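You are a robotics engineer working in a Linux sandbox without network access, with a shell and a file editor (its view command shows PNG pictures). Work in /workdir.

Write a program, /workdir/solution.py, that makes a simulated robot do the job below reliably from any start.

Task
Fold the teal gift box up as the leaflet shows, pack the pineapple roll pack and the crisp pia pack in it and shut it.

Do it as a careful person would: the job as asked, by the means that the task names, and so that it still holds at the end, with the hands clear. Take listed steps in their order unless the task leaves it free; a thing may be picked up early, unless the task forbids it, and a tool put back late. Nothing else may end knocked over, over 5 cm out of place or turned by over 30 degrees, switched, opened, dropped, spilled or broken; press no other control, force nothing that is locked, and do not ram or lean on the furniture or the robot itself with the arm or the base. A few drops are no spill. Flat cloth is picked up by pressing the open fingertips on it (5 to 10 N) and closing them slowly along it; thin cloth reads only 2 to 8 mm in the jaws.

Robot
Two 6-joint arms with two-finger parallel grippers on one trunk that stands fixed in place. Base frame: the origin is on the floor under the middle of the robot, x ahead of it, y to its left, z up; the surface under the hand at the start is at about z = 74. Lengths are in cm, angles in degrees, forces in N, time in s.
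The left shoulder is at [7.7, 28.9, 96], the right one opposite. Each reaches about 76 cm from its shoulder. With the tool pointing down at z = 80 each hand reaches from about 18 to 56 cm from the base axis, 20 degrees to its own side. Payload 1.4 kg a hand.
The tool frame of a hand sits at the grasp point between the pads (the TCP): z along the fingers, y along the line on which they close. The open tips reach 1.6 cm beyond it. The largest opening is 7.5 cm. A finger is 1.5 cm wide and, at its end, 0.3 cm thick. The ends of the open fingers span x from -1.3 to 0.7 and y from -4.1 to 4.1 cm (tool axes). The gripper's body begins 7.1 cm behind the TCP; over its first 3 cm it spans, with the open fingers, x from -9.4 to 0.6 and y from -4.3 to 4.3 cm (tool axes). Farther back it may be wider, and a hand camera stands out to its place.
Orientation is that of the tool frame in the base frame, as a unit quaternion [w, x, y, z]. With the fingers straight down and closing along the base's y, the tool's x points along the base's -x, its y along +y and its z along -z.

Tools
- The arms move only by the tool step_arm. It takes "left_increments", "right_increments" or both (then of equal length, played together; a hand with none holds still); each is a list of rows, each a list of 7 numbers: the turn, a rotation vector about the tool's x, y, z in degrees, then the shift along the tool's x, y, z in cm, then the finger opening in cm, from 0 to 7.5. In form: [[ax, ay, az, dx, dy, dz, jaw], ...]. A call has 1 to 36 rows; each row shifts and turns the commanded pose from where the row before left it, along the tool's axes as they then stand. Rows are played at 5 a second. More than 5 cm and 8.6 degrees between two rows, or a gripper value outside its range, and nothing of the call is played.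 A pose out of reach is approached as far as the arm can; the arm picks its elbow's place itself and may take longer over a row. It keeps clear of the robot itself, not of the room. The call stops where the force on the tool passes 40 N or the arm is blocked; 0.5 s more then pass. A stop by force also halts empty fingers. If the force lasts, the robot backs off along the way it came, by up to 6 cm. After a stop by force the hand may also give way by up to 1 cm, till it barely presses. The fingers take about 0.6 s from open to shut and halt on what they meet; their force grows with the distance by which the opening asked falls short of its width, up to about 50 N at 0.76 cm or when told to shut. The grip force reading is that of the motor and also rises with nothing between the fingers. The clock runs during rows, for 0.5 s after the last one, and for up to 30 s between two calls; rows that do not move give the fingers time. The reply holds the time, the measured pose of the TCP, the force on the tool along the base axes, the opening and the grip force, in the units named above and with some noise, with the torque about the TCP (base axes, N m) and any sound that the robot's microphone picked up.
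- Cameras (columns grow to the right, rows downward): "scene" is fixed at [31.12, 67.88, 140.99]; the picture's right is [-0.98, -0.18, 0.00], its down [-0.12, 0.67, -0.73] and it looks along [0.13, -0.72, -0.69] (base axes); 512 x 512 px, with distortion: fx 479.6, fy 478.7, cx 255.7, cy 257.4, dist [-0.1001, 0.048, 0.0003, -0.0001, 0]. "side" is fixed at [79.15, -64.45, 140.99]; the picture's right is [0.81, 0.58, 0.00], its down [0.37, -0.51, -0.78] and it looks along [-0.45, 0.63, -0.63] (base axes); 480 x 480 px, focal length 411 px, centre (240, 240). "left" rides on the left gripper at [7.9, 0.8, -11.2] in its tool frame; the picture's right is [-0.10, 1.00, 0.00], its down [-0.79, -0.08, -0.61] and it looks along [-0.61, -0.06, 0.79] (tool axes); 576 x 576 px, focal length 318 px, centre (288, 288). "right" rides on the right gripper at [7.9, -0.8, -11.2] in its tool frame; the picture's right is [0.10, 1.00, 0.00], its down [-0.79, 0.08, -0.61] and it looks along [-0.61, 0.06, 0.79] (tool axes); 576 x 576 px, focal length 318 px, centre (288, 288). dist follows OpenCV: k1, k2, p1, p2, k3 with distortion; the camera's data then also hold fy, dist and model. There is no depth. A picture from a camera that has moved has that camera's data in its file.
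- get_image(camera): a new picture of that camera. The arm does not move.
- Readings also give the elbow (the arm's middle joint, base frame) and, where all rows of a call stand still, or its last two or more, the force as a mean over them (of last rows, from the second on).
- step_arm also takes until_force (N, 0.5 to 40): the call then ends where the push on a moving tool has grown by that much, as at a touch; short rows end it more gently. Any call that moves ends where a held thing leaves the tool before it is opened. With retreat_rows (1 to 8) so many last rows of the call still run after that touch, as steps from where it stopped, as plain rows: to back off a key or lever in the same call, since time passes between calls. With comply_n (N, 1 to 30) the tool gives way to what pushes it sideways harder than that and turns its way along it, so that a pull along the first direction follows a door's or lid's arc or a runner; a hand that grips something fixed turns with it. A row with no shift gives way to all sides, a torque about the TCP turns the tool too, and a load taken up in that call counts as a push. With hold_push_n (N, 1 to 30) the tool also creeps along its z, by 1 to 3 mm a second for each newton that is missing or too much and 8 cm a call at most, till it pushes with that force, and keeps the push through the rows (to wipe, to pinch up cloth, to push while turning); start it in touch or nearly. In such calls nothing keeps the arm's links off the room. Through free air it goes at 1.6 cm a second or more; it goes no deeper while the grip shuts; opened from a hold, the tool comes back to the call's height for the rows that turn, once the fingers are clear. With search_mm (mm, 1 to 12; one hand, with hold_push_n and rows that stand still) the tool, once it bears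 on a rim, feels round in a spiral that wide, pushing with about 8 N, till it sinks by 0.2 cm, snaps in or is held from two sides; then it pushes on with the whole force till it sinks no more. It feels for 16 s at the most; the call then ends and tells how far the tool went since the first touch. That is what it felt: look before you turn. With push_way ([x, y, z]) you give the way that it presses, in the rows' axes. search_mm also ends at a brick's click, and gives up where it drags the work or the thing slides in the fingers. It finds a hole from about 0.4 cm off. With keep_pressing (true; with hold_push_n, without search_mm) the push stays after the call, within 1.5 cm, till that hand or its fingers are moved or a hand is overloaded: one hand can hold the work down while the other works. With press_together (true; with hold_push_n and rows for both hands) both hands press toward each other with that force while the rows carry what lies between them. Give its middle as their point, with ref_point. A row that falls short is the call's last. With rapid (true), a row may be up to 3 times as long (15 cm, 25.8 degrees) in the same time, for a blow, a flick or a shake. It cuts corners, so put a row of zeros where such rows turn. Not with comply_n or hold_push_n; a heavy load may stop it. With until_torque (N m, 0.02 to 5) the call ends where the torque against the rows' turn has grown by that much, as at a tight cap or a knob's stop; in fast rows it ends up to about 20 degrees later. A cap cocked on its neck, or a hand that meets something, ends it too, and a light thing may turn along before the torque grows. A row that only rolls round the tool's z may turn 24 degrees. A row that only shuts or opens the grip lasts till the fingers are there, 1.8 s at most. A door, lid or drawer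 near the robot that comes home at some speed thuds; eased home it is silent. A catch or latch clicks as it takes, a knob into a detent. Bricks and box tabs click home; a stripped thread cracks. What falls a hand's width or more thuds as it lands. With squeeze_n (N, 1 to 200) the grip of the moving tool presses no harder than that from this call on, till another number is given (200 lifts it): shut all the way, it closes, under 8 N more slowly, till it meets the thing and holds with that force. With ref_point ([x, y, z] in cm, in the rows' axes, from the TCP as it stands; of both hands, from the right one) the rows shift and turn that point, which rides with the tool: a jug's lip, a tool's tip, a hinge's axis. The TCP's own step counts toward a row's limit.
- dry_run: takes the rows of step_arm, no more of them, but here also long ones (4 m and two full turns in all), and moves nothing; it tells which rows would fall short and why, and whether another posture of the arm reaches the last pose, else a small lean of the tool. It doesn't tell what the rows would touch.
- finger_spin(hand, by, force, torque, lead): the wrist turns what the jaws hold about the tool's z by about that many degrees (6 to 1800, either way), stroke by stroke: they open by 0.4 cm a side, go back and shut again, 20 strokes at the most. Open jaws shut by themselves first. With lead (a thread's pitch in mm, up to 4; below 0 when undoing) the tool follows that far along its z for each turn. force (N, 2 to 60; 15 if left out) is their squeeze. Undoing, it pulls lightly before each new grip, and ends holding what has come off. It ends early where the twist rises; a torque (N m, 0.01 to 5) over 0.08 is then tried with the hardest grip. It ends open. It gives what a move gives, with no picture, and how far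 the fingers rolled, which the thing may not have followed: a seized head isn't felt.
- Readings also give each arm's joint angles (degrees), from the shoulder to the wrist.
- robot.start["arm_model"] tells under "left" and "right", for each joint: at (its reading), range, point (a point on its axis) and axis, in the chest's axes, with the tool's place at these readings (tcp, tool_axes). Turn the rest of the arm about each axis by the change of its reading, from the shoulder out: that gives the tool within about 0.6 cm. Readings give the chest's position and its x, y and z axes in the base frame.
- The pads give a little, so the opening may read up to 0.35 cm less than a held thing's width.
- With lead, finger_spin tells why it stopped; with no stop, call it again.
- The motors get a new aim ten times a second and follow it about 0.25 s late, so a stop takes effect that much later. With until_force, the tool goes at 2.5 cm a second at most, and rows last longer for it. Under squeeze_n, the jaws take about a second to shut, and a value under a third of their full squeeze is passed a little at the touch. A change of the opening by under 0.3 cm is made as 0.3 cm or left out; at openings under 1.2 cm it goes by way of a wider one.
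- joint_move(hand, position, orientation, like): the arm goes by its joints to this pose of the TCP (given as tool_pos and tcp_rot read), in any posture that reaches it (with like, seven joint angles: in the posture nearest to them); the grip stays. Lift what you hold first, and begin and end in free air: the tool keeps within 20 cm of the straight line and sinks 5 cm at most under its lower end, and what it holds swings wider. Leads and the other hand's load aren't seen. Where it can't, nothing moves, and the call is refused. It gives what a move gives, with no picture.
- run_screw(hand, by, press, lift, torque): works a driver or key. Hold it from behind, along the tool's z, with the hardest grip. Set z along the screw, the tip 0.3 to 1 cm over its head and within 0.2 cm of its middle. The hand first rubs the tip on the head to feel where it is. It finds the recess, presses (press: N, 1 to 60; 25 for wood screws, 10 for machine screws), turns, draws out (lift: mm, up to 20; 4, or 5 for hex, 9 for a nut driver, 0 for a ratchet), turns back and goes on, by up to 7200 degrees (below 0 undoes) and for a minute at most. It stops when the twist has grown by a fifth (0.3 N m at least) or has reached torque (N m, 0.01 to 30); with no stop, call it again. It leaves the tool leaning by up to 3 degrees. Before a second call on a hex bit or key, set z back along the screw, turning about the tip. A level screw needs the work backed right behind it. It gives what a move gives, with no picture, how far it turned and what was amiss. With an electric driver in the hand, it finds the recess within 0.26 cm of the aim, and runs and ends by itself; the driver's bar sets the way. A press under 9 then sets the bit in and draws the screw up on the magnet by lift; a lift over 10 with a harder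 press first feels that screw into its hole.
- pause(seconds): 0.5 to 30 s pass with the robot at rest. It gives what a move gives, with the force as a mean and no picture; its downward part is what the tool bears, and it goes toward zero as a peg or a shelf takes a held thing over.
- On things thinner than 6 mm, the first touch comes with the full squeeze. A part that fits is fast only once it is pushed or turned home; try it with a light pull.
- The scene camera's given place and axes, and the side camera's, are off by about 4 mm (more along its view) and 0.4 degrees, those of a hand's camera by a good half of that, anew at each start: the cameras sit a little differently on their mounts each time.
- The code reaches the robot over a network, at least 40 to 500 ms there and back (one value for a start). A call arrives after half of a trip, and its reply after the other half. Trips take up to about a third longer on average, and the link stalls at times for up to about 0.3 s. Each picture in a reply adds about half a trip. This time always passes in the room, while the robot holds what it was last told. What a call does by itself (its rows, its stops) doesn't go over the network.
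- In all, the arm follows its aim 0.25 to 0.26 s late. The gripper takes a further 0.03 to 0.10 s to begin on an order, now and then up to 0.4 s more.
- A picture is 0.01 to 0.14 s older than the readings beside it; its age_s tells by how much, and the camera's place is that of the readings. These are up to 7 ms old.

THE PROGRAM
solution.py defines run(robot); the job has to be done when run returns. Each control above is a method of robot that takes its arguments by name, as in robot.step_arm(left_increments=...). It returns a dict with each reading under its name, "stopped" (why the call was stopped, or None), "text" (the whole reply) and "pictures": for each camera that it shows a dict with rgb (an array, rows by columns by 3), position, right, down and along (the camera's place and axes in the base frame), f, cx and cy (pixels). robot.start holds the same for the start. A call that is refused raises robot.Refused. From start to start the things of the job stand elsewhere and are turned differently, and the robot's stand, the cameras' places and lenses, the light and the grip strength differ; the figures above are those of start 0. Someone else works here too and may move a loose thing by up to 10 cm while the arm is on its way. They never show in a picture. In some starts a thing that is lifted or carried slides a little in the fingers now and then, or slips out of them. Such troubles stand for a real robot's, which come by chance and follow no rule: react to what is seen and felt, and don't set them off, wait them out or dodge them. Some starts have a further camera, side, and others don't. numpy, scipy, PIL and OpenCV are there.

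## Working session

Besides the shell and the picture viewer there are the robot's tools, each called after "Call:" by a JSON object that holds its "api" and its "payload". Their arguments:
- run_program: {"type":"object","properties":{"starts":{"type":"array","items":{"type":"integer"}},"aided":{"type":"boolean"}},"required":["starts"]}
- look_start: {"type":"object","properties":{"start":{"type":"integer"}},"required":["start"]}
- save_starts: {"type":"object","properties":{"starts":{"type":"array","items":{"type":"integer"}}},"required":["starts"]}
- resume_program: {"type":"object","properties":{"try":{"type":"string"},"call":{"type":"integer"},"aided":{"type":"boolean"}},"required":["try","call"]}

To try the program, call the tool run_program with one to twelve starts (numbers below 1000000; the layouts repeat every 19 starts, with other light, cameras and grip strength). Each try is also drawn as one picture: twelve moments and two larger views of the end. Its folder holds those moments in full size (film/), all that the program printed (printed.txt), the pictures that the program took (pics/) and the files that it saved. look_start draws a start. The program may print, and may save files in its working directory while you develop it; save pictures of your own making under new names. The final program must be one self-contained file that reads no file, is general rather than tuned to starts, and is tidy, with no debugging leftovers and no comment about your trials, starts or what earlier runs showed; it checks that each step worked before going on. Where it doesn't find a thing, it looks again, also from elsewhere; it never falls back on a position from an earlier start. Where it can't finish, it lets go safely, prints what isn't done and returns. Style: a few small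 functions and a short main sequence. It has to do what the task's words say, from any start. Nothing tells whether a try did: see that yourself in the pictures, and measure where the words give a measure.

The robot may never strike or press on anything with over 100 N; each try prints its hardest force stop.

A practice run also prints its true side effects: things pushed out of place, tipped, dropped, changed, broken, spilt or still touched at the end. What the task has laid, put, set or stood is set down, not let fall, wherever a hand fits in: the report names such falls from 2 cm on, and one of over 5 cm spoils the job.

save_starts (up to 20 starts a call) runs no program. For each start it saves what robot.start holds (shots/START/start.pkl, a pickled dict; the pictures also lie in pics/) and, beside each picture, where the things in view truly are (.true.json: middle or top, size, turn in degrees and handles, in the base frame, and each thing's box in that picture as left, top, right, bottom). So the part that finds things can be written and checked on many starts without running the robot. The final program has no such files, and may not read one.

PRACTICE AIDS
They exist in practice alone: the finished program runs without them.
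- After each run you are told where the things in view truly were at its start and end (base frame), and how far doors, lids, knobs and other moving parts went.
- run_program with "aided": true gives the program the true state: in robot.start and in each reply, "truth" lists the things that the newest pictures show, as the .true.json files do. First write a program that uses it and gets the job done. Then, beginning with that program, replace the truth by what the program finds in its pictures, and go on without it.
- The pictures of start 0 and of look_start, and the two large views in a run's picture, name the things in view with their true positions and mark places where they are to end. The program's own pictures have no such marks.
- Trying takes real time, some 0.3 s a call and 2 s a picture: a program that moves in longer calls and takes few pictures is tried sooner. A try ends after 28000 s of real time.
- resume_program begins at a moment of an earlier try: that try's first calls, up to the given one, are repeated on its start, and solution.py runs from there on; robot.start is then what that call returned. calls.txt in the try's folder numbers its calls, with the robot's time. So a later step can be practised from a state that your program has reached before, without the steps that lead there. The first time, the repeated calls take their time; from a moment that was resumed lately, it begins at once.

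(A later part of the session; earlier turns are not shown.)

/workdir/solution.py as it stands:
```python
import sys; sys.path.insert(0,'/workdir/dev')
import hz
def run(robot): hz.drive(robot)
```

```bash
cd /workdir && cat dev/hz.py dev/model.py
```

```text
"""dev harness: logs every call and look, saves states for resuming"""
import sys,glob,pickle,os,traceback,time; sys.path.insert(0,'/workdir/dev')
import job
from job import *
np.set_printoptions(precision=2,suppress=True,linewidth=220)
SHORT={'front':'F','back':'B','left front ear':'LFe','right front ear':'RFe','left back ear':'LBe','right back ear':'RBe','left outer':'LO','left top':'LT','left inner':'LI','right outer':'RO','right top':'RT','right inner':'RI','lid':'lid','left wing':'LW','right wing':'RW','tuck':'tk'}
def short(n):
    n=n[14:].replace('wall top','top').replace(' wall','').replace('lid wing','wing').replace(' flap',''); return SHORT.get(n)
def caller():
    S=[f for f in traceback.extract_stack() if f.filename.endswith(('job.py','solution.py')) and f.name not in('run','insist','<lambda>','<dictcomp>','<genexpr>')]
    return '>'.join(f.name for f in S[-2:])+(f':{S[-1].lineno}' if S else '')
class Spy:
    def __init__(s,robot): s._r=robot; s.start=robot.start; s.Refused=robot.Refused; s.n=0; s.box=None; s.ang={}; s.tb=None; s.packs={}; s.out=open('log.txt','a'); s.clock=0; s.take(robot.start)
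    def take(s,r):
        for t in r.get('truth') or []:
            n=t['name']
            if n=='teal gift box': s.tb=np.array([*t['centre'][:2],(t['yaw']+270)%360-180,t['tilt']]); s.fresh=True
            elif 'pack' in n: s.packs[n[:5]]=np.array([*t['centre'],t['yaw'],t['tilt']])
            elif short(n): s.ang[short(n)]=t['now']
    def log(s,*a): print(*a,file=s.out,flush=True)
    def __getattr__(s,n):
        f=getattr(s._r,n)
        def g(**k):
            s.n+=1
            try: r=f(**k)
            except s.Refused as e: s.log(f'! #{s.n} REFUSED {caller()} {str(e)[:300]}'); s.n-=1; raise
            s.take(r); s.clock=r.get('clock',s.clock)
            if n=='step_arm':
                o=[]
                for side,H in s.box.hands.items():
                    H.read(r)
                    if side+'_increments' in k: pickle.dump((s.n,side,caller(),H.aim,H.joints,H.drag,H.trim,H.push,np.array(k[side+'_increments'])),open('kin.pkl','ab'))
                    if side+'_increments' in k: o.append(f"{side[0].upper()} at {apply(np.linalg.inv(s.box.pose),H.tip()).round(1)} err {(H.tip()-apply(H.goal,TIP)).round(1)} w {H.width:.2f}/{H.squeeze:.0f} F {np.round(r[side+'_contact_force'])} gap {gap(H.sent,H.reading)[0]:.1f}")
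                s.log(f'  {s.n} {s.clock} {caller()}',*o,*[l for l in r['text'].split('\n') if l.startswith('heard')])
                if r['stopped'] or 'short' in r['text']: s.log(f'! #{s.n} {caller()}',r['stopped'],[l[:300] for l in r['text'].split('\n') if 'short' in l])
                if DEEP and any(d in caller() for d in DEEP): s.peek()
            return r
        return g
    def peek(s):
        s.ang={}; s.get_image(camera='side' if 'side' in s.box.cameras else 'scene'); s.log('      true',s.tb,' '.join(f'{k}={s.ang[k]:.0f}' for k in SHORT.values() if abs(s.ang.get(k,0))>1.5))
DEEP=()
def dump(box):
    keep=box.robot,box.views; box.views=[]
    for o in (box,*box.hands.values()): o.robot=None
    b=pickle.dumps(box); box.views=keep[1]
    for o in (box,*box.hands.values()): o.robot=keep[0]
    return b
_look=Box.look
def look(box,*a,**k):
    s=box.robot; s.ang={}; s.fresh=False; pickle.dump((dump(box),a,{n:(list(v) if n=='cameras' else v) for n,v in k.items()}),open(f'pre{s.n+1}.pkl','wb')); n=s.n+1; _look(box,*a,**k)
    ev=np.hstack([v.covered(box.rims(box.state)) for v in box.views]); F=box.folds; o=[]
    for name,sh in SHORT.items():
        t=s.ang.get(sh)
        if abs(F[name])>3.5 or abs(t or 0)>3.5: o.append(f"{sh}={F[name]:.0f}"+('?' if box.spread(name)>5 else '')+('' if t is None else f'/{t:.0f}' if abs(t-F[name])>2.5 else '.'))
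    s.log(f"#{n} {caller()} {box.state[:3].round(1)} d{(box.state[:3]-s.tb[:3]).round(1) if s.fresh else ''}"+(f' tilt {s.tb[3]}' if s.fresh and s.tb[3]>1 else '')+f" q{ev.sum()/(abs(ev).sum()+1e-9):.2f}",*o)
Box.look=look
def wrap(name):
    f=getattr(job,name)
    def g(views,colour,*a,**k):
        p=f(views,colour,*a,**k); s=SPY[0]
        s.log(f'#{s.n} {caller()} {name} {colour}',None if p is None else np.r_[p[:3,3],np.degrees(np.arctan2(p[1,0],p[0,0]))].round(1),'true',s.packs.get('pinea' if colour=='yellow' else 'crisp')); return p
    setattr(job,name,g)
wrap('find_pack'); wrap('fit_pack'); SPY=[None]
def drive(robot,steps=None,parent=None,first=None,deep=()):
    """parent: run number; resumes at the step named first"""
    global DEEP; DEEP=deep
    s=SPY[0]=Spy(robot); steps=steps or [f for f,_ in job.STEPS]; start=os.getcwd().split('_')[-1]
    if parent:
        s.n,b=pickle.load(open(glob.glob(f'/workdir/runs/{parent}_{start}/at_{first}.pkl')[0],'rb')); box=pickle.loads(b)
        for o in (box,*box.hands.values()): o.robot=s
        steps=steps[[f.__name__ for f in steps].index(first):]
    else: box=Box(s,[Hand(s,h) for h in('left','right')])
    s.box=box
    for f in steps:
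        pickle.dump((s.n,dump(box)),open(f'at_{f.__name__}.pkl','wb')); s.log(f'== {f.__name__} after call {s.n} t={s.clock}')
        try: f(box,*box.hands.values())
        except Trouble as e: print('STOP in',f.__name__,str(e)[:200]); s.log('== STOP',e); return
    pickle.dump((s.n,dump(box)),open('at_end.pkl','wb')); s.log(f'== end after call {s.n} t={s.clock}')
from core import *

CARD = .3


def mirrored(half):
    return half + [(x, -y) for x, y in half[::-1]]


def blank_panels():
    """Each panel of the flat blank: its parent, its crease (a point and an axis) and its outline."""
    ear = [(6.15, 8), (6.15, 13.4), (10, 13.4), (11.55, 10.7), (11.65, 8)]
    panels = {
        'base': (None, (0, 0), EX, mirrored([(-5.85, 8.25), (5.85, 8.25)])),
        'front': ('base', (-5.85, 0), EY, mirrored([(-10.85, .3), (-11.3, .9), (-11.85, 1), (-11.85, 8), (-5.85, 8)])),
        'back': ('base', (5.85, 0), -EY, mirrored([(5.85, 8), (11.95, 8)])),
        'lid': ('back', (11.95, 0), -EY, mirrored([(11.95, 7.2), (23.4, 7.2)])),
        'tuck': ('lid', (23.4, 0), -EY, mirrored([(23.4, 6.7), (26.8, 6.7), (27.9, 6.4), (28.55, 5.6), (28.8, 4.7)]))}
    for side, sign in ('left', 1), ('right', -1):
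        for name, parent, outline in (
                ('front ear', 'front', [(-x, y) for x, y in ear[::-1]]),
                ('back ear', 'back', ear),
                ('wing', 'lid', [(12, 7.2), (12.6, 8.8), (13.5, 10), (15, 11.3), (16.8, 12.35), (20.6, 12.35), (22.7, 7.2)]),
                ('outer', 'base', [(-5.85, 8.25), (-5.85, 14.35), (5.85, 14.35), (5.85, 8.25)]),
                ('top', f'{side} outer', [(-5.6, 14.35), (-5.6, 15.1), (5.6, 15.1), (5.6, 14.35)]),
                ('inner', f'{side} top', [(-5.4, 15.1), (-5.25, 20.9), (5.25, 20.9), (5.4, 15.1)])):
            outline = [(x, sign * y) for x, y in outline][::sign]
            panels[f'{side} {name}'] = (parent, outline[0], sign * EX, outline)
    return panels


PANELS = blank_panels()


def panel_pose(name, folds):
    """Where a panel of the flat blank goes in the box's frame when the creases stand at these angles."""
    parent, point, axis, _ = PANELS[name]
    if parent is None:
        return np.eye(4)
    pivot, rotation = np.array([*point, CARD / 2]), turn(axis, folds.get(name, 0))
    return panel_pose(parent, folds) @ frame(rotation, pivot - rotation @ pivot)
```

```bash
cd /workdir && cat dev/sight.py; cat dev/lg dev/ll dev/ed.py dev/fk.py
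```

```text
from model import *
from scipy.ndimage import map_coordinates
from scipy.spatial import cKDTree

FOLDS = list(PANELS)[1:]
FINGER = np.array([(.55, 4.49, -1), (.55, 4.03, 1.55), (.55, 3.76, 1.6), (-.3, 3.74, 1.6), (-2, 3.74, -.3)])
PACK_CORNERS = np.mgrid[-5:6:10, -2.6:3:5.2, 0:2:1.8].reshape(3, -1).T
SHRINK = 3


def twist(numbers):
    return frame(turn(numbers[3:6], 1), numbers[:3])


def place(x, y, yaw):
    return frame(turn(EZ, yaw), (x, y, TABLE))


def along_outline(corners, spacing):
    """Evenly spaced points of a line through the corners, and the way that it runs at each."""
    points, ways = [], []
    for a, b in zip(corners, corners[1:]):
        count = int(np.linalg.norm(b - a) / spacing) + 1
        points += [a + (b - a) * (i + .5) / count for i in range(count)]
        ways += count * [(b - a) / np.linalg.norm(b - a)]
    return np.array(points), np.array(ways)


RIMS = [along_outline(np.array([(x, y, CARD / 2) for x, y in outline + outline[:1]]), .7) for *_, outline in PANELS.values()]
RIM, RIM_WAY = map(np.vstack, zip(*RIMS))
RIM_PANEL = np.repeat(np.arange(len(RIMS)), [len(points) for points, _ in RIMS])


def box_rims(box, folds):
    """The points along all panels' rims, with the rims' ways and the panels' normals there."""
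    poses = np.array([box @ panel_pose(name, folds) for name in PANELS])[RIM_PANEL]
    points, ways = (np.einsum('nij,nj->ni', poses[:, :3, :3], vectors) for vectors in (RIM, RIM_WAY))
    return points + poses[:, :3, 3], ways, poses[:, :3, 2]


def sample(image, pixels):
    return map_coordinates(image, [pixels[..., 1], pixels[..., 0]], order=1, output=float)


def square_to(ways):
    return ways[:, ::-1] * [1, -1] / (np.linalg.norm(ways, axis=1, keepdims=True) + 1e-9)


class View:
    """A picture with its camera."""

    def __init__(self, camera, picture):
        self.camera, self.lens = camera, picture
        axes = np.array([picture['right'], picture['down'], picture['along']]).T
        self.given = self.pose = frame(Rotation.from_matrix(axes).as_matrix(), picture['position'])
        self.red, self.green, self.blue = cv2.GaussianBlur(picture['rgb'].astype(np.float32), (0, 0), .7).transpose(2, 0, 1) + 8

    def project(self, points, pose=None):
        """Pixels and depths of points."""
        pose, lens = self.pose if pose is None else pose, self.lens
        local = (points - pose[:3, 3]) @ pose[:3, :3]
        rays = local[..., :2] / np.maximum(local[..., 2:], .5)
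        if 'dist' in lens:
            radius = np.minimum((rays ** 2).sum(-1, keepdims=True), 1)
            rays = rays * (1 + lens['dist'][0] * radius + lens['dist'][1] * radius ** 2)
        return rays * (lens['f'], lens.get('fy', lens['f'])) + (lens['cx'] - .5, lens['cy'] - .5), local[..., 2]

    def sort_pixels(self, arms):
        """Tell card (1) from what lies beside it (-1); the robot hides both (0)."""
        teal = (self.green > 1.43 * self.red) & (self.blue < 1.3 * self.green)
        teal = cv2.morphologyEx(teal.astype(np.uint8), cv2.MORPH_OPEN, np.ones((3, 3)))
        self.clear = (np.maximum(self.red, self.green) > 78).astype(np.uint8)
        for pixel, depth in zip(*self.project(arms)):
            if depth > 7:
                cv2.circle(self.clear, pixel.astype(int), int(5.5 * self.lens['f'] / depth), 0, -1)
        self.evidence = np.where(teal, 1, -1. * self.clear).astype(np.float32)
        self.coarse = cv2.resize(self.evidence, None, fx=1 / SHRINK, fy=1 / SHRINK, interpolation=cv2.INTER_AREA)
        self.trace_edges(teal)

    def trace_edges(self, teal):
        """Where the card ends against something other than the robot, finer than a pixel."""
        contours = [line[:, 0] for line in cv2.findContours(teal, cv2.RETR_LIST, cv2.CHAIN_APPROX_NONE)[0] if len(line) > 30]
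        points = np.vstack(contours + [np.zeros((1, 2))])
        normals = square_to(np.vstack([np.roll(line, 3, 0) - np.roll(line, -3, 0) for line in contours] + [np.zeros((1, 2))]))
        across = points[:, None] + normals[:, None] * np.arange(-3, 7.1, .5)[:, None]
        red, green = sample(self.red, across) + 1e-6, sample(self.green, across)
        tint = green - red * (green[:, 14:].sum(1) / red[:, 14:].sum(1))[:, None]
        share = np.clip(tint[:, 1:14] / np.maximum(tint[:, :2].mean(1, keepdims=True), 1), 0, 1)
        keep = (sample(self.clear, across[:, 17]) > .5) & (tint[:, :2].mean(1) > .25 * green[:, :2].mean(1))
        self.edges = np.c_[points + normals * (share.sum(1, keepdims=True) / 2 - 2.75), normals][keep]

    def faces(self, rims, pose=None):
        """Pixels and depths of the rims of those faces of the card that are turned to the camera."""
        points, _, normals = rims
        eye = (self.pose if pose is None else pose)[:3, 3]
        side = np.sign(((eye - points) * normals).sum(1, keepdims=True))
        return *self.project(points + side * normals * CARD / 2, pose), side

    def paint(self, pixels, shrink=1):
        mask = np.zeros((self.coarse if shrink > 1 else self.evidence).shape, np.uint8)
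        corners = (((pixels + .5) / shrink - .5) * 8).astype(np.int32)
        for number in range(len(PANELS)):
            cv2.fillPoly(mask, [corners[RIM_PANEL == number]], 1, shift=3)
        return mask

    def covered(self, rims):
        """The evidence that a box of this shape covers, in square cm."""
        pixels, depths, _ = self.faces(rims)
        return self.coarse[self.paint(pixels, SHRINK) > 0] * (SHRINK * np.abs(depths).mean() / self.lens['f']) ** 2

    def silhouette(self, rims):
        """The rim points that lie on the box's outline in the picture: numbers, pixels, outward normals and depths."""
        pixels, depths, side = self.faces(rims)
        normals = side * square_to(self.faces((rims[0] + .01 * rims[1], *rims[1:]))[0] - pixels)
        mask, size = self.paint(pixels), np.array(self.evidence.shape[::-1])
        covered = sample(mask, pixels[:, None] + normals[:, None] * np.array([-3, -1.5, 2.5, 5, 8])[:, None]) > .5
        shown = (covered == [1, 1, 0, 0, 0]).all(1) & (depths > 5) & ((pixels > 8) & (pixels < size - 8)).all(1)
        return np.flatnonzero(shown), pixels[shown], normals[shown], depths[shown]

    def match(self, rims, reach):
        """Pair points of the box's outline with the nearest edges that run alike."""
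        numbers, pixels, normals, depths = self.silhouette(rims)
        scale = np.array([1, 1, 1.5 * reach, 1.5 * reach])
        distances, nearest = cKDTree(self.edges * scale).query(np.c_[pixels, normals] * scale)
        near = distances < reach
        return numbers[near], self.edges[nearest[near], :2], normals[near], np.hypot(1, .12 * self.lens['f'] / depths[near])


def finger_mount(views, mount):
    """Correct a hand camera's place on the gripper by where it sees the open fingers."""
    light = np.log(np.percentile([view.green for view in views], 70, axis=0))
    points, ways = along_outline(FINGER, .15)
    points, ways = np.r_[points, points * (1, -1, 1)], np.r_[ways, ways * (-1, 1, -1)]
    normals = square_to(views[0].project(points + .01 * ways, mount)[0] - views[0].project(points, mount)[0])
    grid = np.mgrid[-5:6, -5:6, -5:6].reshape(3, -1).T
    for step in .12, .03:
        pixels = views[0].project(points - step * grid[:, None], mount)[0]
        contrast = np.minimum(sample(light, pixels - 1.5 * normals) - sample(light, pixels + 1.5 * normals), .7)
        mount = frame(origin=step * grid[contrast.sum(1).argmax()]) @ mount
    return mount


class Box:
    """What is known of the box's place and creases and of the cameras' errors: a mean and its covariance."""
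    ARM_ERROR = [1, .5, .6, 4, 2, 2.5, 1.8, .5, .4] + 3 * [.13] + 3 * [.22]
    STAND_ERROR = 3 * [.5] + 3 * [.45] + 3 * [0] + 3 * [.04] + 3 * [.03]

    def __init__(self, robot, hands):
        self.robot, self.hands = robot, {hand.side: hand for hand in hands}
        self.cameras = list(robot.start['pictures'])
        self.mounts = {side: np.linalg.inv(hand.reading) @ View(side, robot.start['pictures'][side]).given for side, hand in self.hands.items()}
        self.given_mounts = dict(self.mounts)
        self.names = ['x', 'y', 'yaw', *FOLDS, *[(camera, i) for camera in self.cameras for i in range(15)]]
        self.prior = np.hstack([np.zeros(3 + len(FOLDS))] + [self.ARM_ERROR if camera in self.hands else self.STAND_ERROR for camera in self.cameras])
        self.state, self.covariance = np.zeros(len(self.names)), np.diag(self.prior ** 2)
        self.views = []

    def __getitem__(self, name):
        return self.state[self.names.index(name)]

    def spread(self, name):
        i = self.names.index(name)
        return np.sqrt(self.covariance[i, i])

    def doubt(self, name, spread, expected=None):
        """Forget what was seen of a number, which is now thought to be about as expected."""
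        i = self.names.index(name)
        self.covariance[i] = self.covariance[:, i] = 0
        self.covariance[i, i] = spread ** 2
        self.state[i] = self.state[i] if expected is None else expected

    @property
    def pose(self):
        return place(*self.state[:3])

    @property
    def folds(self):
        return dict(zip(FOLDS, self.state[3:]))

    def height(self, name):
        """How high the middle of a panel stands over the table."""
        return apply(panel_pose(name, self.folds), (*np.mean(PANELS[name][3], 0), CARD / 2))[2]

    def rims(self, state):
        return box_rims(place(*state[:3]), dict(zip(FOLDS, state[3:])))

    def camera_pose(self, view, state):
        error, slop = np.split(state[self.names.index((view.camera, 0)):][:15], [9])
        if view.camera in self.hands:
            return self.hands[view.camera].true_pose(view.joints, error) @ self.mounts[view.camera] @ twist(slop)
        return view.given @ twist(error) @ twist(slop)

    def view(self, camera, picture=None):
        view = View(camera, picture or self.robot.get_image(camera=camera)['pictures'][camera])
        if camera in self.hands:
            hand = self.hands[camera]
            view.joints = hand.invert(view.given @ np.linalg.inv(self.given_mounts[camera]), hand.joints)[0]
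        for i in range(9, 15):
            self.doubt((camera, i), self.prior[self.names.index((camera, i))], 0)
        view.pose = self.camera_pose(view, self.state)
        view.sort_pixels(np.vstack([hand.links() for side, hand in self.hands.items() if side != camera]))
        return view

    def search(self, views, reach, sweep):
        """Try places and turns of the box all about, and take the one that covers the most card."""
        inner = box_rims(np.eye(4), self.folds)[0]
        inner = np.vstack([.7 * inner[RIM_PANEL == i] + .3 * inner[RIM_PANEL == i].mean(0) for i in range(len(PANELS))])[::5]
        for step, reach, sweep in (2.5, reach, sweep), (.8, 3, 12):
            shifts = np.mgrid[-reach:reach + .1:step, -reach:reach + .1:step, 0:1].reshape(3, -1).T
            turns, scores = np.arange(-sweep, sweep + 1, 4 * step), []
            for yaw in turns:
                points = apply(place(*self.state[:3] + (0, 0, yaw)), inner) + shifts[:, None]
                scores.append(sum(sample(view.coarse, view.project(points)[0] / SHRINK).sum(1) for view in views))
            best_turn, best_shift = np.unravel_index(np.argmax(scores), np.shape(scores))
            self.state[:3] += (*shifts[best_shift, :2], turns[best_turn])

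    def scan(self, views):
        """A rough fit by area, one doubtful number after the other."""
        spreads = np.sqrt(np.diag(self.covariance))
        doubtful = [i for i in np.argsort(-spreads) if i < 3 + len(FOLDS) and spreads[i] > (.5 if i < 2 else 2 if i == 2 else 5)]

        def merit(state):
            rims = self.rims(state)
            return sum(view.covered(rims).sum() for view in views) - (((state - self.state)[doubtful] / spreads[doubtful]) ** 2).sum() / 2

        state = self.state.copy()
        for steps in np.linspace(-3, 3, 9), np.linspace(-1.2, 1.2, 7), np.linspace(-.4, .4, 5):
            for i in doubtful:
                state = max(state + np.outer(steps * spreads[i], np.eye(len(state))[i]), key=merit)
        return state

    def offsets(self, views, matches, state):
        """How far each matched point of the outline lies outside its edge, in units of the edge's noise."""
        rims = self.rims(state)
        return np.hstack([((view.faces([part[numbers] for part in rims], self.camera_pose(view, state))[0] - edges) * normals).sum(1) / noise
                          for view, (numbers, edges, normals, noise) in zip(views, matches)])

    def fit(self, views, reaches=(16, 10, 6, 4, 3)):
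        """Weigh the pictures' edges against what was known before."""
        live = np.flatnonzero(np.diag(self.covariance) > 0)
        known, state = np.linalg.inv(self.covariance[np.ix_(live, live)]), self.scan(views)
        for reach in reaches:
            rims = self.rims(state)
            for view in views:
                view.pose = self.camera_pose(view, state)
            matches = [view.match(rims, reach) for view in views]
            offsets = self.offsets(views, matches, state)
            slope = np.array([self.offsets(views, matches, state + .01 * unit) - offsets for unit in np.eye(len(state))[live]]).T / .01
            change = np.zeros(len(live))
            for _ in range(6):
                weighted = slope.T * .25 / (1 + ((offsets + slope @ change) / (reach / 5)) ** 2)
                information = weighted @ slope + known
                change = -np.linalg.solve(information, weighted @ offsets + known @ (state - self.state)[live])
            state[live] += change
        self.state, self.covariance[np.ix_(live, live)] = state, np.linalg.inv(information)

    def fits(self):
        """Whether the box covers card, and little else, in the last pictures."""
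        evidence = np.hstack([view.covered(self.rims(self.state)) for view in self.views])
        return evidence.sum() > max(.7 * np.abs(evidence).sum(), 60)

    def photograph(self, cameras=None):
        self.views = [self.view(camera) for camera in cameras or self.cameras]

    def look(self, expected=None, loose=1., creep=2., reaches=(16, 10, 6, 4, 3), cameras=None):
        """Measure the box anew. It may have slid, its creases may have crept, and some should now be as expected."""
        self.photograph(cameras)
        for name in self.names[:3 + len(FOLDS)]:
            if name in FOLDS:
                self.doubt(name, 15 if name in (expected or {}) else creep, (expected or {}).get(name))
            elif loose:
                self.doubt(name, loose * (4 if name == 'yaw' else 1.2), (expected or {}).get(name))
        before = self.state.copy(), self.covariance.copy()
        self.fit(self.views, reaches)
        if not self.fits():
            self.state, self.covariance = before
            for view in self.views:
                view.pose = self.camera_pose(view, self.state)
            self.search(self.views, 12.5, 40)
            for name, spread in ('x', 1.2), ('y', 1.2), ('yaw', 4):
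                self.doubt(name, spread)
            self.fit(self.views, reaches)

    def calibrate_hands(self, final=False):
        """Hand what is known of the arms' errors over to them."""
        for side, hand in self.hands.items():
            hand.error = np.array([self[side, i] for i in range(9)])
            hand.goal = hand.true_pose(hand.aim)
            for i in range(9 * final):
                self.doubt((side, i), 0)


def pack_evidence(view, colour):
    """Where a picture shows a pack of this colour (1) and where something else (-1)."""
    warm, purple = view.red / view.green, view.red * view.blue / view.green ** 2
    shown = (purple < .75) & (warm > .92) if colour == 'yellow' else (purple > 1.3) & (warm > 1.3)
    shown = cv2.medianBlur(shown.astype(np.uint8), 3)
    evidence = -np.abs(view.evidence)
    for contour in cv2.findContours(shown, cv2.RETR_EXTERNAL, cv2.CHAIN_APPROX_SIMPLE)[0]:
        cv2.fillConvexPoly(evidence, cv2.convexHull(contour), 1)
    return evidence


def pack_cover(views, evidences, pose):
    """The evidence that a pack at this pose covers, in square cm; near views count for more."""
    covered = []
    for view, evidence in zip(views, evidences):
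        pixels, depths = view.project(apply(pose, PACK_CORNERS))
        mask = cv2.fillConvexPoly(np.zeros(evidence.shape, np.uint8), cv2.convexHull((8 * pixels).astype(np.int32)), 1, shift=3)
        covered.append(evidence[mask > 0] * (depths.min() > 3) * 25 * depths.mean() / view.lens['f'] ** 2)
    return np.hstack(covered)


def fit_pack(views, colour, pose, freedom=(5, 0, 1), least=.6):
    """Shift and turn a pack's pose until it fits the pictures; None if they do not show it there."""
    evidences = [pack_evidence(view, colour) for view in views]
    for step in 2, 1, .6, .3, .15, .07:
        for unit in np.diag([.5, .5, .5, 5, 5, 12])[list(freedom)]:
            trials = [pose @ twist(count * step * unit) for count in (0, -1, 1, -2, 2, -3, 3)]
            pose = max(trials, key=lambda trial: pack_cover(views, evidences, trial).sum())
    covered = pack_cover(views, evidences, pose)
    return pose if covered.sum() > max(least * np.abs(covered).sum(), 6) else None


def find_pack(views, colour):
    """The pose of a pack that lies somewhere on the table, or None."""
    grid = np.mgrid[14:72:1., -62:63:1., TABLE + 1:TABLE + 2].transpose(1, 2, 3, 0)[:, :, 0]
    votes = sum(sample(np.maximum(pack_evidence(view, colour), -.3), view.project(grid)[0]) for view in views)
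    x, y, _ = grid.reshape(-1, 3)[cv2.GaussianBlur(votes, (0, 0), 2).argmax()]
    return fit_pack(views, colour, place(x, y, 0), least=.45)
#!/bin/bash
# dev/lg RUN [from-step]: looks and stops of all starts of a run
for d in /workdir/runs/$1_start*; do echo "--- ${d##*_}"; sed -n "/^== ${2:-survey}/,\$p" $d/log.txt | grep -E '^[#!=]' | grep -vE "${3:-survey:}" | sed -E 's/ after call / @/; s/\[ +/[/g; s/ +/ /g; s/^(#[0-9]+) [a-z_<>]*>/\1 /' | cut -c1-190; done
#!/bin/bash
# dev/ll RUN START FROM TO: calls
awk -v a=$3 -v b=$4 '{n=$1; if($1=="!") n=$2; sub(/^#/,"",n); if(n ~ /^[0-9]+$/) c=n+0; if(c>=a&&c<=b) print}' /workdir/runs/$1_start$2/log.txt | sed -E 's/\[ +/[/g; s/ +\]/]/g; s/ +/ /g; s/ [a-z_<]*>/ /; s/\.( |\])/\1/g; s/-0( |\])/0\1/g; s/^ ([0-9]+) [0-9.]+ /\1 /' | cut -c1-210
import re
class F:
    def __init__(s,n): s.p=f'/workdir/dev/{n}.py'; s.s=open(s.p).read()
    def __enter__(s): return s
    def __exit__(s,e,*a):
        if not e: open(s.p,'w').write(s.s)
    def sub(s,a,b,n=1):
        assert s.s.count(a)>=1 and (n==0 or s.s.count(a)==n),(s.s.count(a),a); s.s=s.s.replace(a,b)
    def fn(s,name,new):
        m=re.search(rf'^def {name}\(.*?(?=^\S)',s.s+'\n#',re.S|re.M); assert m,name
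        s.s=s.s[:m.start()]+(new.strip('\n')+'\n\n\n' if new.strip() else '')+s.s[m.end():]
"""dev/py dev/fk.py [layouts]: runs job.STEPS on a kinematic stand-in with random arm errors"""
import sys,pickle,glob,json,traceback
from geo import between
import job,sight
from job import *
np.set_printoptions(precision=1,suppress=True,linewidth=220)
def caller(): return next((f'{f.name}:{f.lineno}' for f in traceback.extract_stack()[::-1] if f.filename.endswith('job.py') and not f.name.startswith('<')),'')
class Fake:
    Refused=RuntimeError
    def __init__(s,n,seed):
        s.start=pickle.load(open(f'/workdir/shots/{n}/start.pkl','rb')); s.T={t['name']:t for f in glob.glob(f'/workdir/shots/{n}/pics/*.true.json') for t in json.load(open(f))['things']}
        s.H={k:Hand(s,k) for k in('left','right')}; s.cmd={k:H.sent for k,H in s.H.items()}; s.q={k:H.joints for k,H in s.H.items()}; s.w={}; s.clock=0; rng=np.random.default_rng(seed); s.held=None; s.squeeze=200
        s.packs={c:place(*s.T[m]['centre'][:2],s.T[m]['yaw']) for c,m in PACKS.items()}
        for H in s.H.values():
            e=np.r_[np.clip(rng.normal(size=6),-2,2)*[.7,.2,.4,3.2,1.6,2],0,0,0]; H.error=e; e[6:]=H.reading[:3,3]-H.true_pose()[:3,3]+rng.normal(size=3)*.3; H.rebase()
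    def warn(s,k,v): s.w.setdefault(caller()+' '+k,round(float(v),1))
    def pause(s,seconds): s.clock+=seconds
    def step_arm(s,**kw):
        r={'stopped':None,'text':'heard: click, click'}; s.squeeze=kw.get('squeeze_n',s.squeeze); N=0
        for k,H in s.H.items():
            rows=kw.get(k+'_increments',[]); N=max(N,len(rows))
            for i,row in enumerate(rows):
                assert 0<=row[6]<=7.5
                s.cmd[k]=s.cmd[k]@frame(turn(row[:3],1),row[3:6]); s.q[k],m=H.invert(s.cmd[k],s.q[k]); cam=apply(s.cmd[k],(7.9,0,-11.2)); j5=H.chain(s.q[k])[2][3]
                if m>1: s.warn(k[0]+' MISS J%d'%(np.minimum(s.q[k]-H.low,H.high-s.q[k]).argmin()+1),m)
                if cam[0]<19 and cam[2]<88 and abs(cam[1])<30: s.warn(k[0]+' CAM',cam[0])
                if j5[0]<19.5 and j5[1]*H.sign<33: s.warn(k[0]+' WRIST',j5[0])
            if rows and (gap(H.true_pose(H.aim),H.goal)[0]>.25 or gap(H.true_pose(H.aim),H.goal)[1]>5) and 'survey' not in caller(): s.warn(k[0]+' off %.1f'%gap(H.true_pose(H.aim),H.goal)[0],gap(H.true_pose(H.aim),H.goal)[1])
            if rows and H.true_pose(H.aim)[2,3]<90 and apply(H.true_pose(H.aim),(8.7,0,-12.2))[2]<75.5: s.warn(k[0]+' camlow',apply(H.true_pose(H.aim),(8.7,0,-12.2))[2]-74)
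            T=H.chain(H.aim)[0]; x,y,z,w=Rotation.from_matrix(T[:3,:3]).as_quat(); width=H.jaw
            if H.jaw<5.2:
                near=[c for c,p in s.packs.items() if s.held==(k,c) or np.linalg.norm(p[:3,3]-H.true_pose(H.aim)[:3,3])<3.5]; width=max(.2,H.jaw) if s.squeeze>9 else 6
                if near and H.jaw>3: s.held=k,near[0]; width=5; s.packs[near[0]]=place(*apply(H.true_pose(H.aim),TIP)[:2]+(1.4,0),0)
            elif s.held and s.held[0]==k: s.held=None
            r.update({k+'_tool_pos':T[:3,3],k+'_tcp_rot':[w,x,y,z],k+'_joint angles':np.insert(H.aim,2,0),k+'_width':width,k+'_gripper_force':3})
        L,R=s.H.values()
        if gap(L.goal,R.goal)[0]<22:
            d=between(L.goal,L.jaw,R.goal,R.jaw)
            if d<2: s.warn('hands',d)
        s.clock+=.2*N+.8; return r
def look(box,expected=None,**k):
    box.robot.clock+=2
    for n,v in (expected or {}).items(): box.doubt(n,1,26 if n=='front' and v<26 else v)
Hand.level=lambda *a:None; Box.look=look; Box.photograph=lambda *a:None; Box.fits=lambda b:True; Box.search=lambda *a:None; Box.calibrate_hands=lambda *a,**k:None
def insist(box,task,done,action,*hands,tries=4):
    for _ in range(2):
        if done(): return
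        action(box,*hands)
    if not done(): print('  not done:',task)
job.insist=insist
def one(n,seed):
    F=Fake(n,seed); box=Box(F,F.H.values()); t=F.T['teal gift box']; job.find_pack=lambda v,c,*a,**k:F.packs[c]; job.fit_pack=lambda v,c,p,*a,**k:p; job.finger_mount=lambda v,m:m
    def search(*a): box.state[:3]=*t['centre'][:2],t['yaw']+90
    box.search=search; box.view=lambda *a:type('V',(),{'camera':''})
    for f,_ in job.STEPS:
        try: f(box,*F.H.values())
        except Trouble as e: print('  STOP',[f'{t.name}:{t.lineno}' for t in traceback.extract_tb(e.__traceback__) if t.filename.endswith('job.py')][-1],e); break
    print(n,f't={F.clock:.0f}','dq4',[round(float(H.error[3])) for H in F.H.values()],F.w,flush=True)
if __name__=='__main__':
    from multiprocessing import Pool
    Pool(2).starmap(one,[(n%19,n) for n in (map(int,sys.argv[1:]) if len(sys.argv)>1 else range(19))])
```

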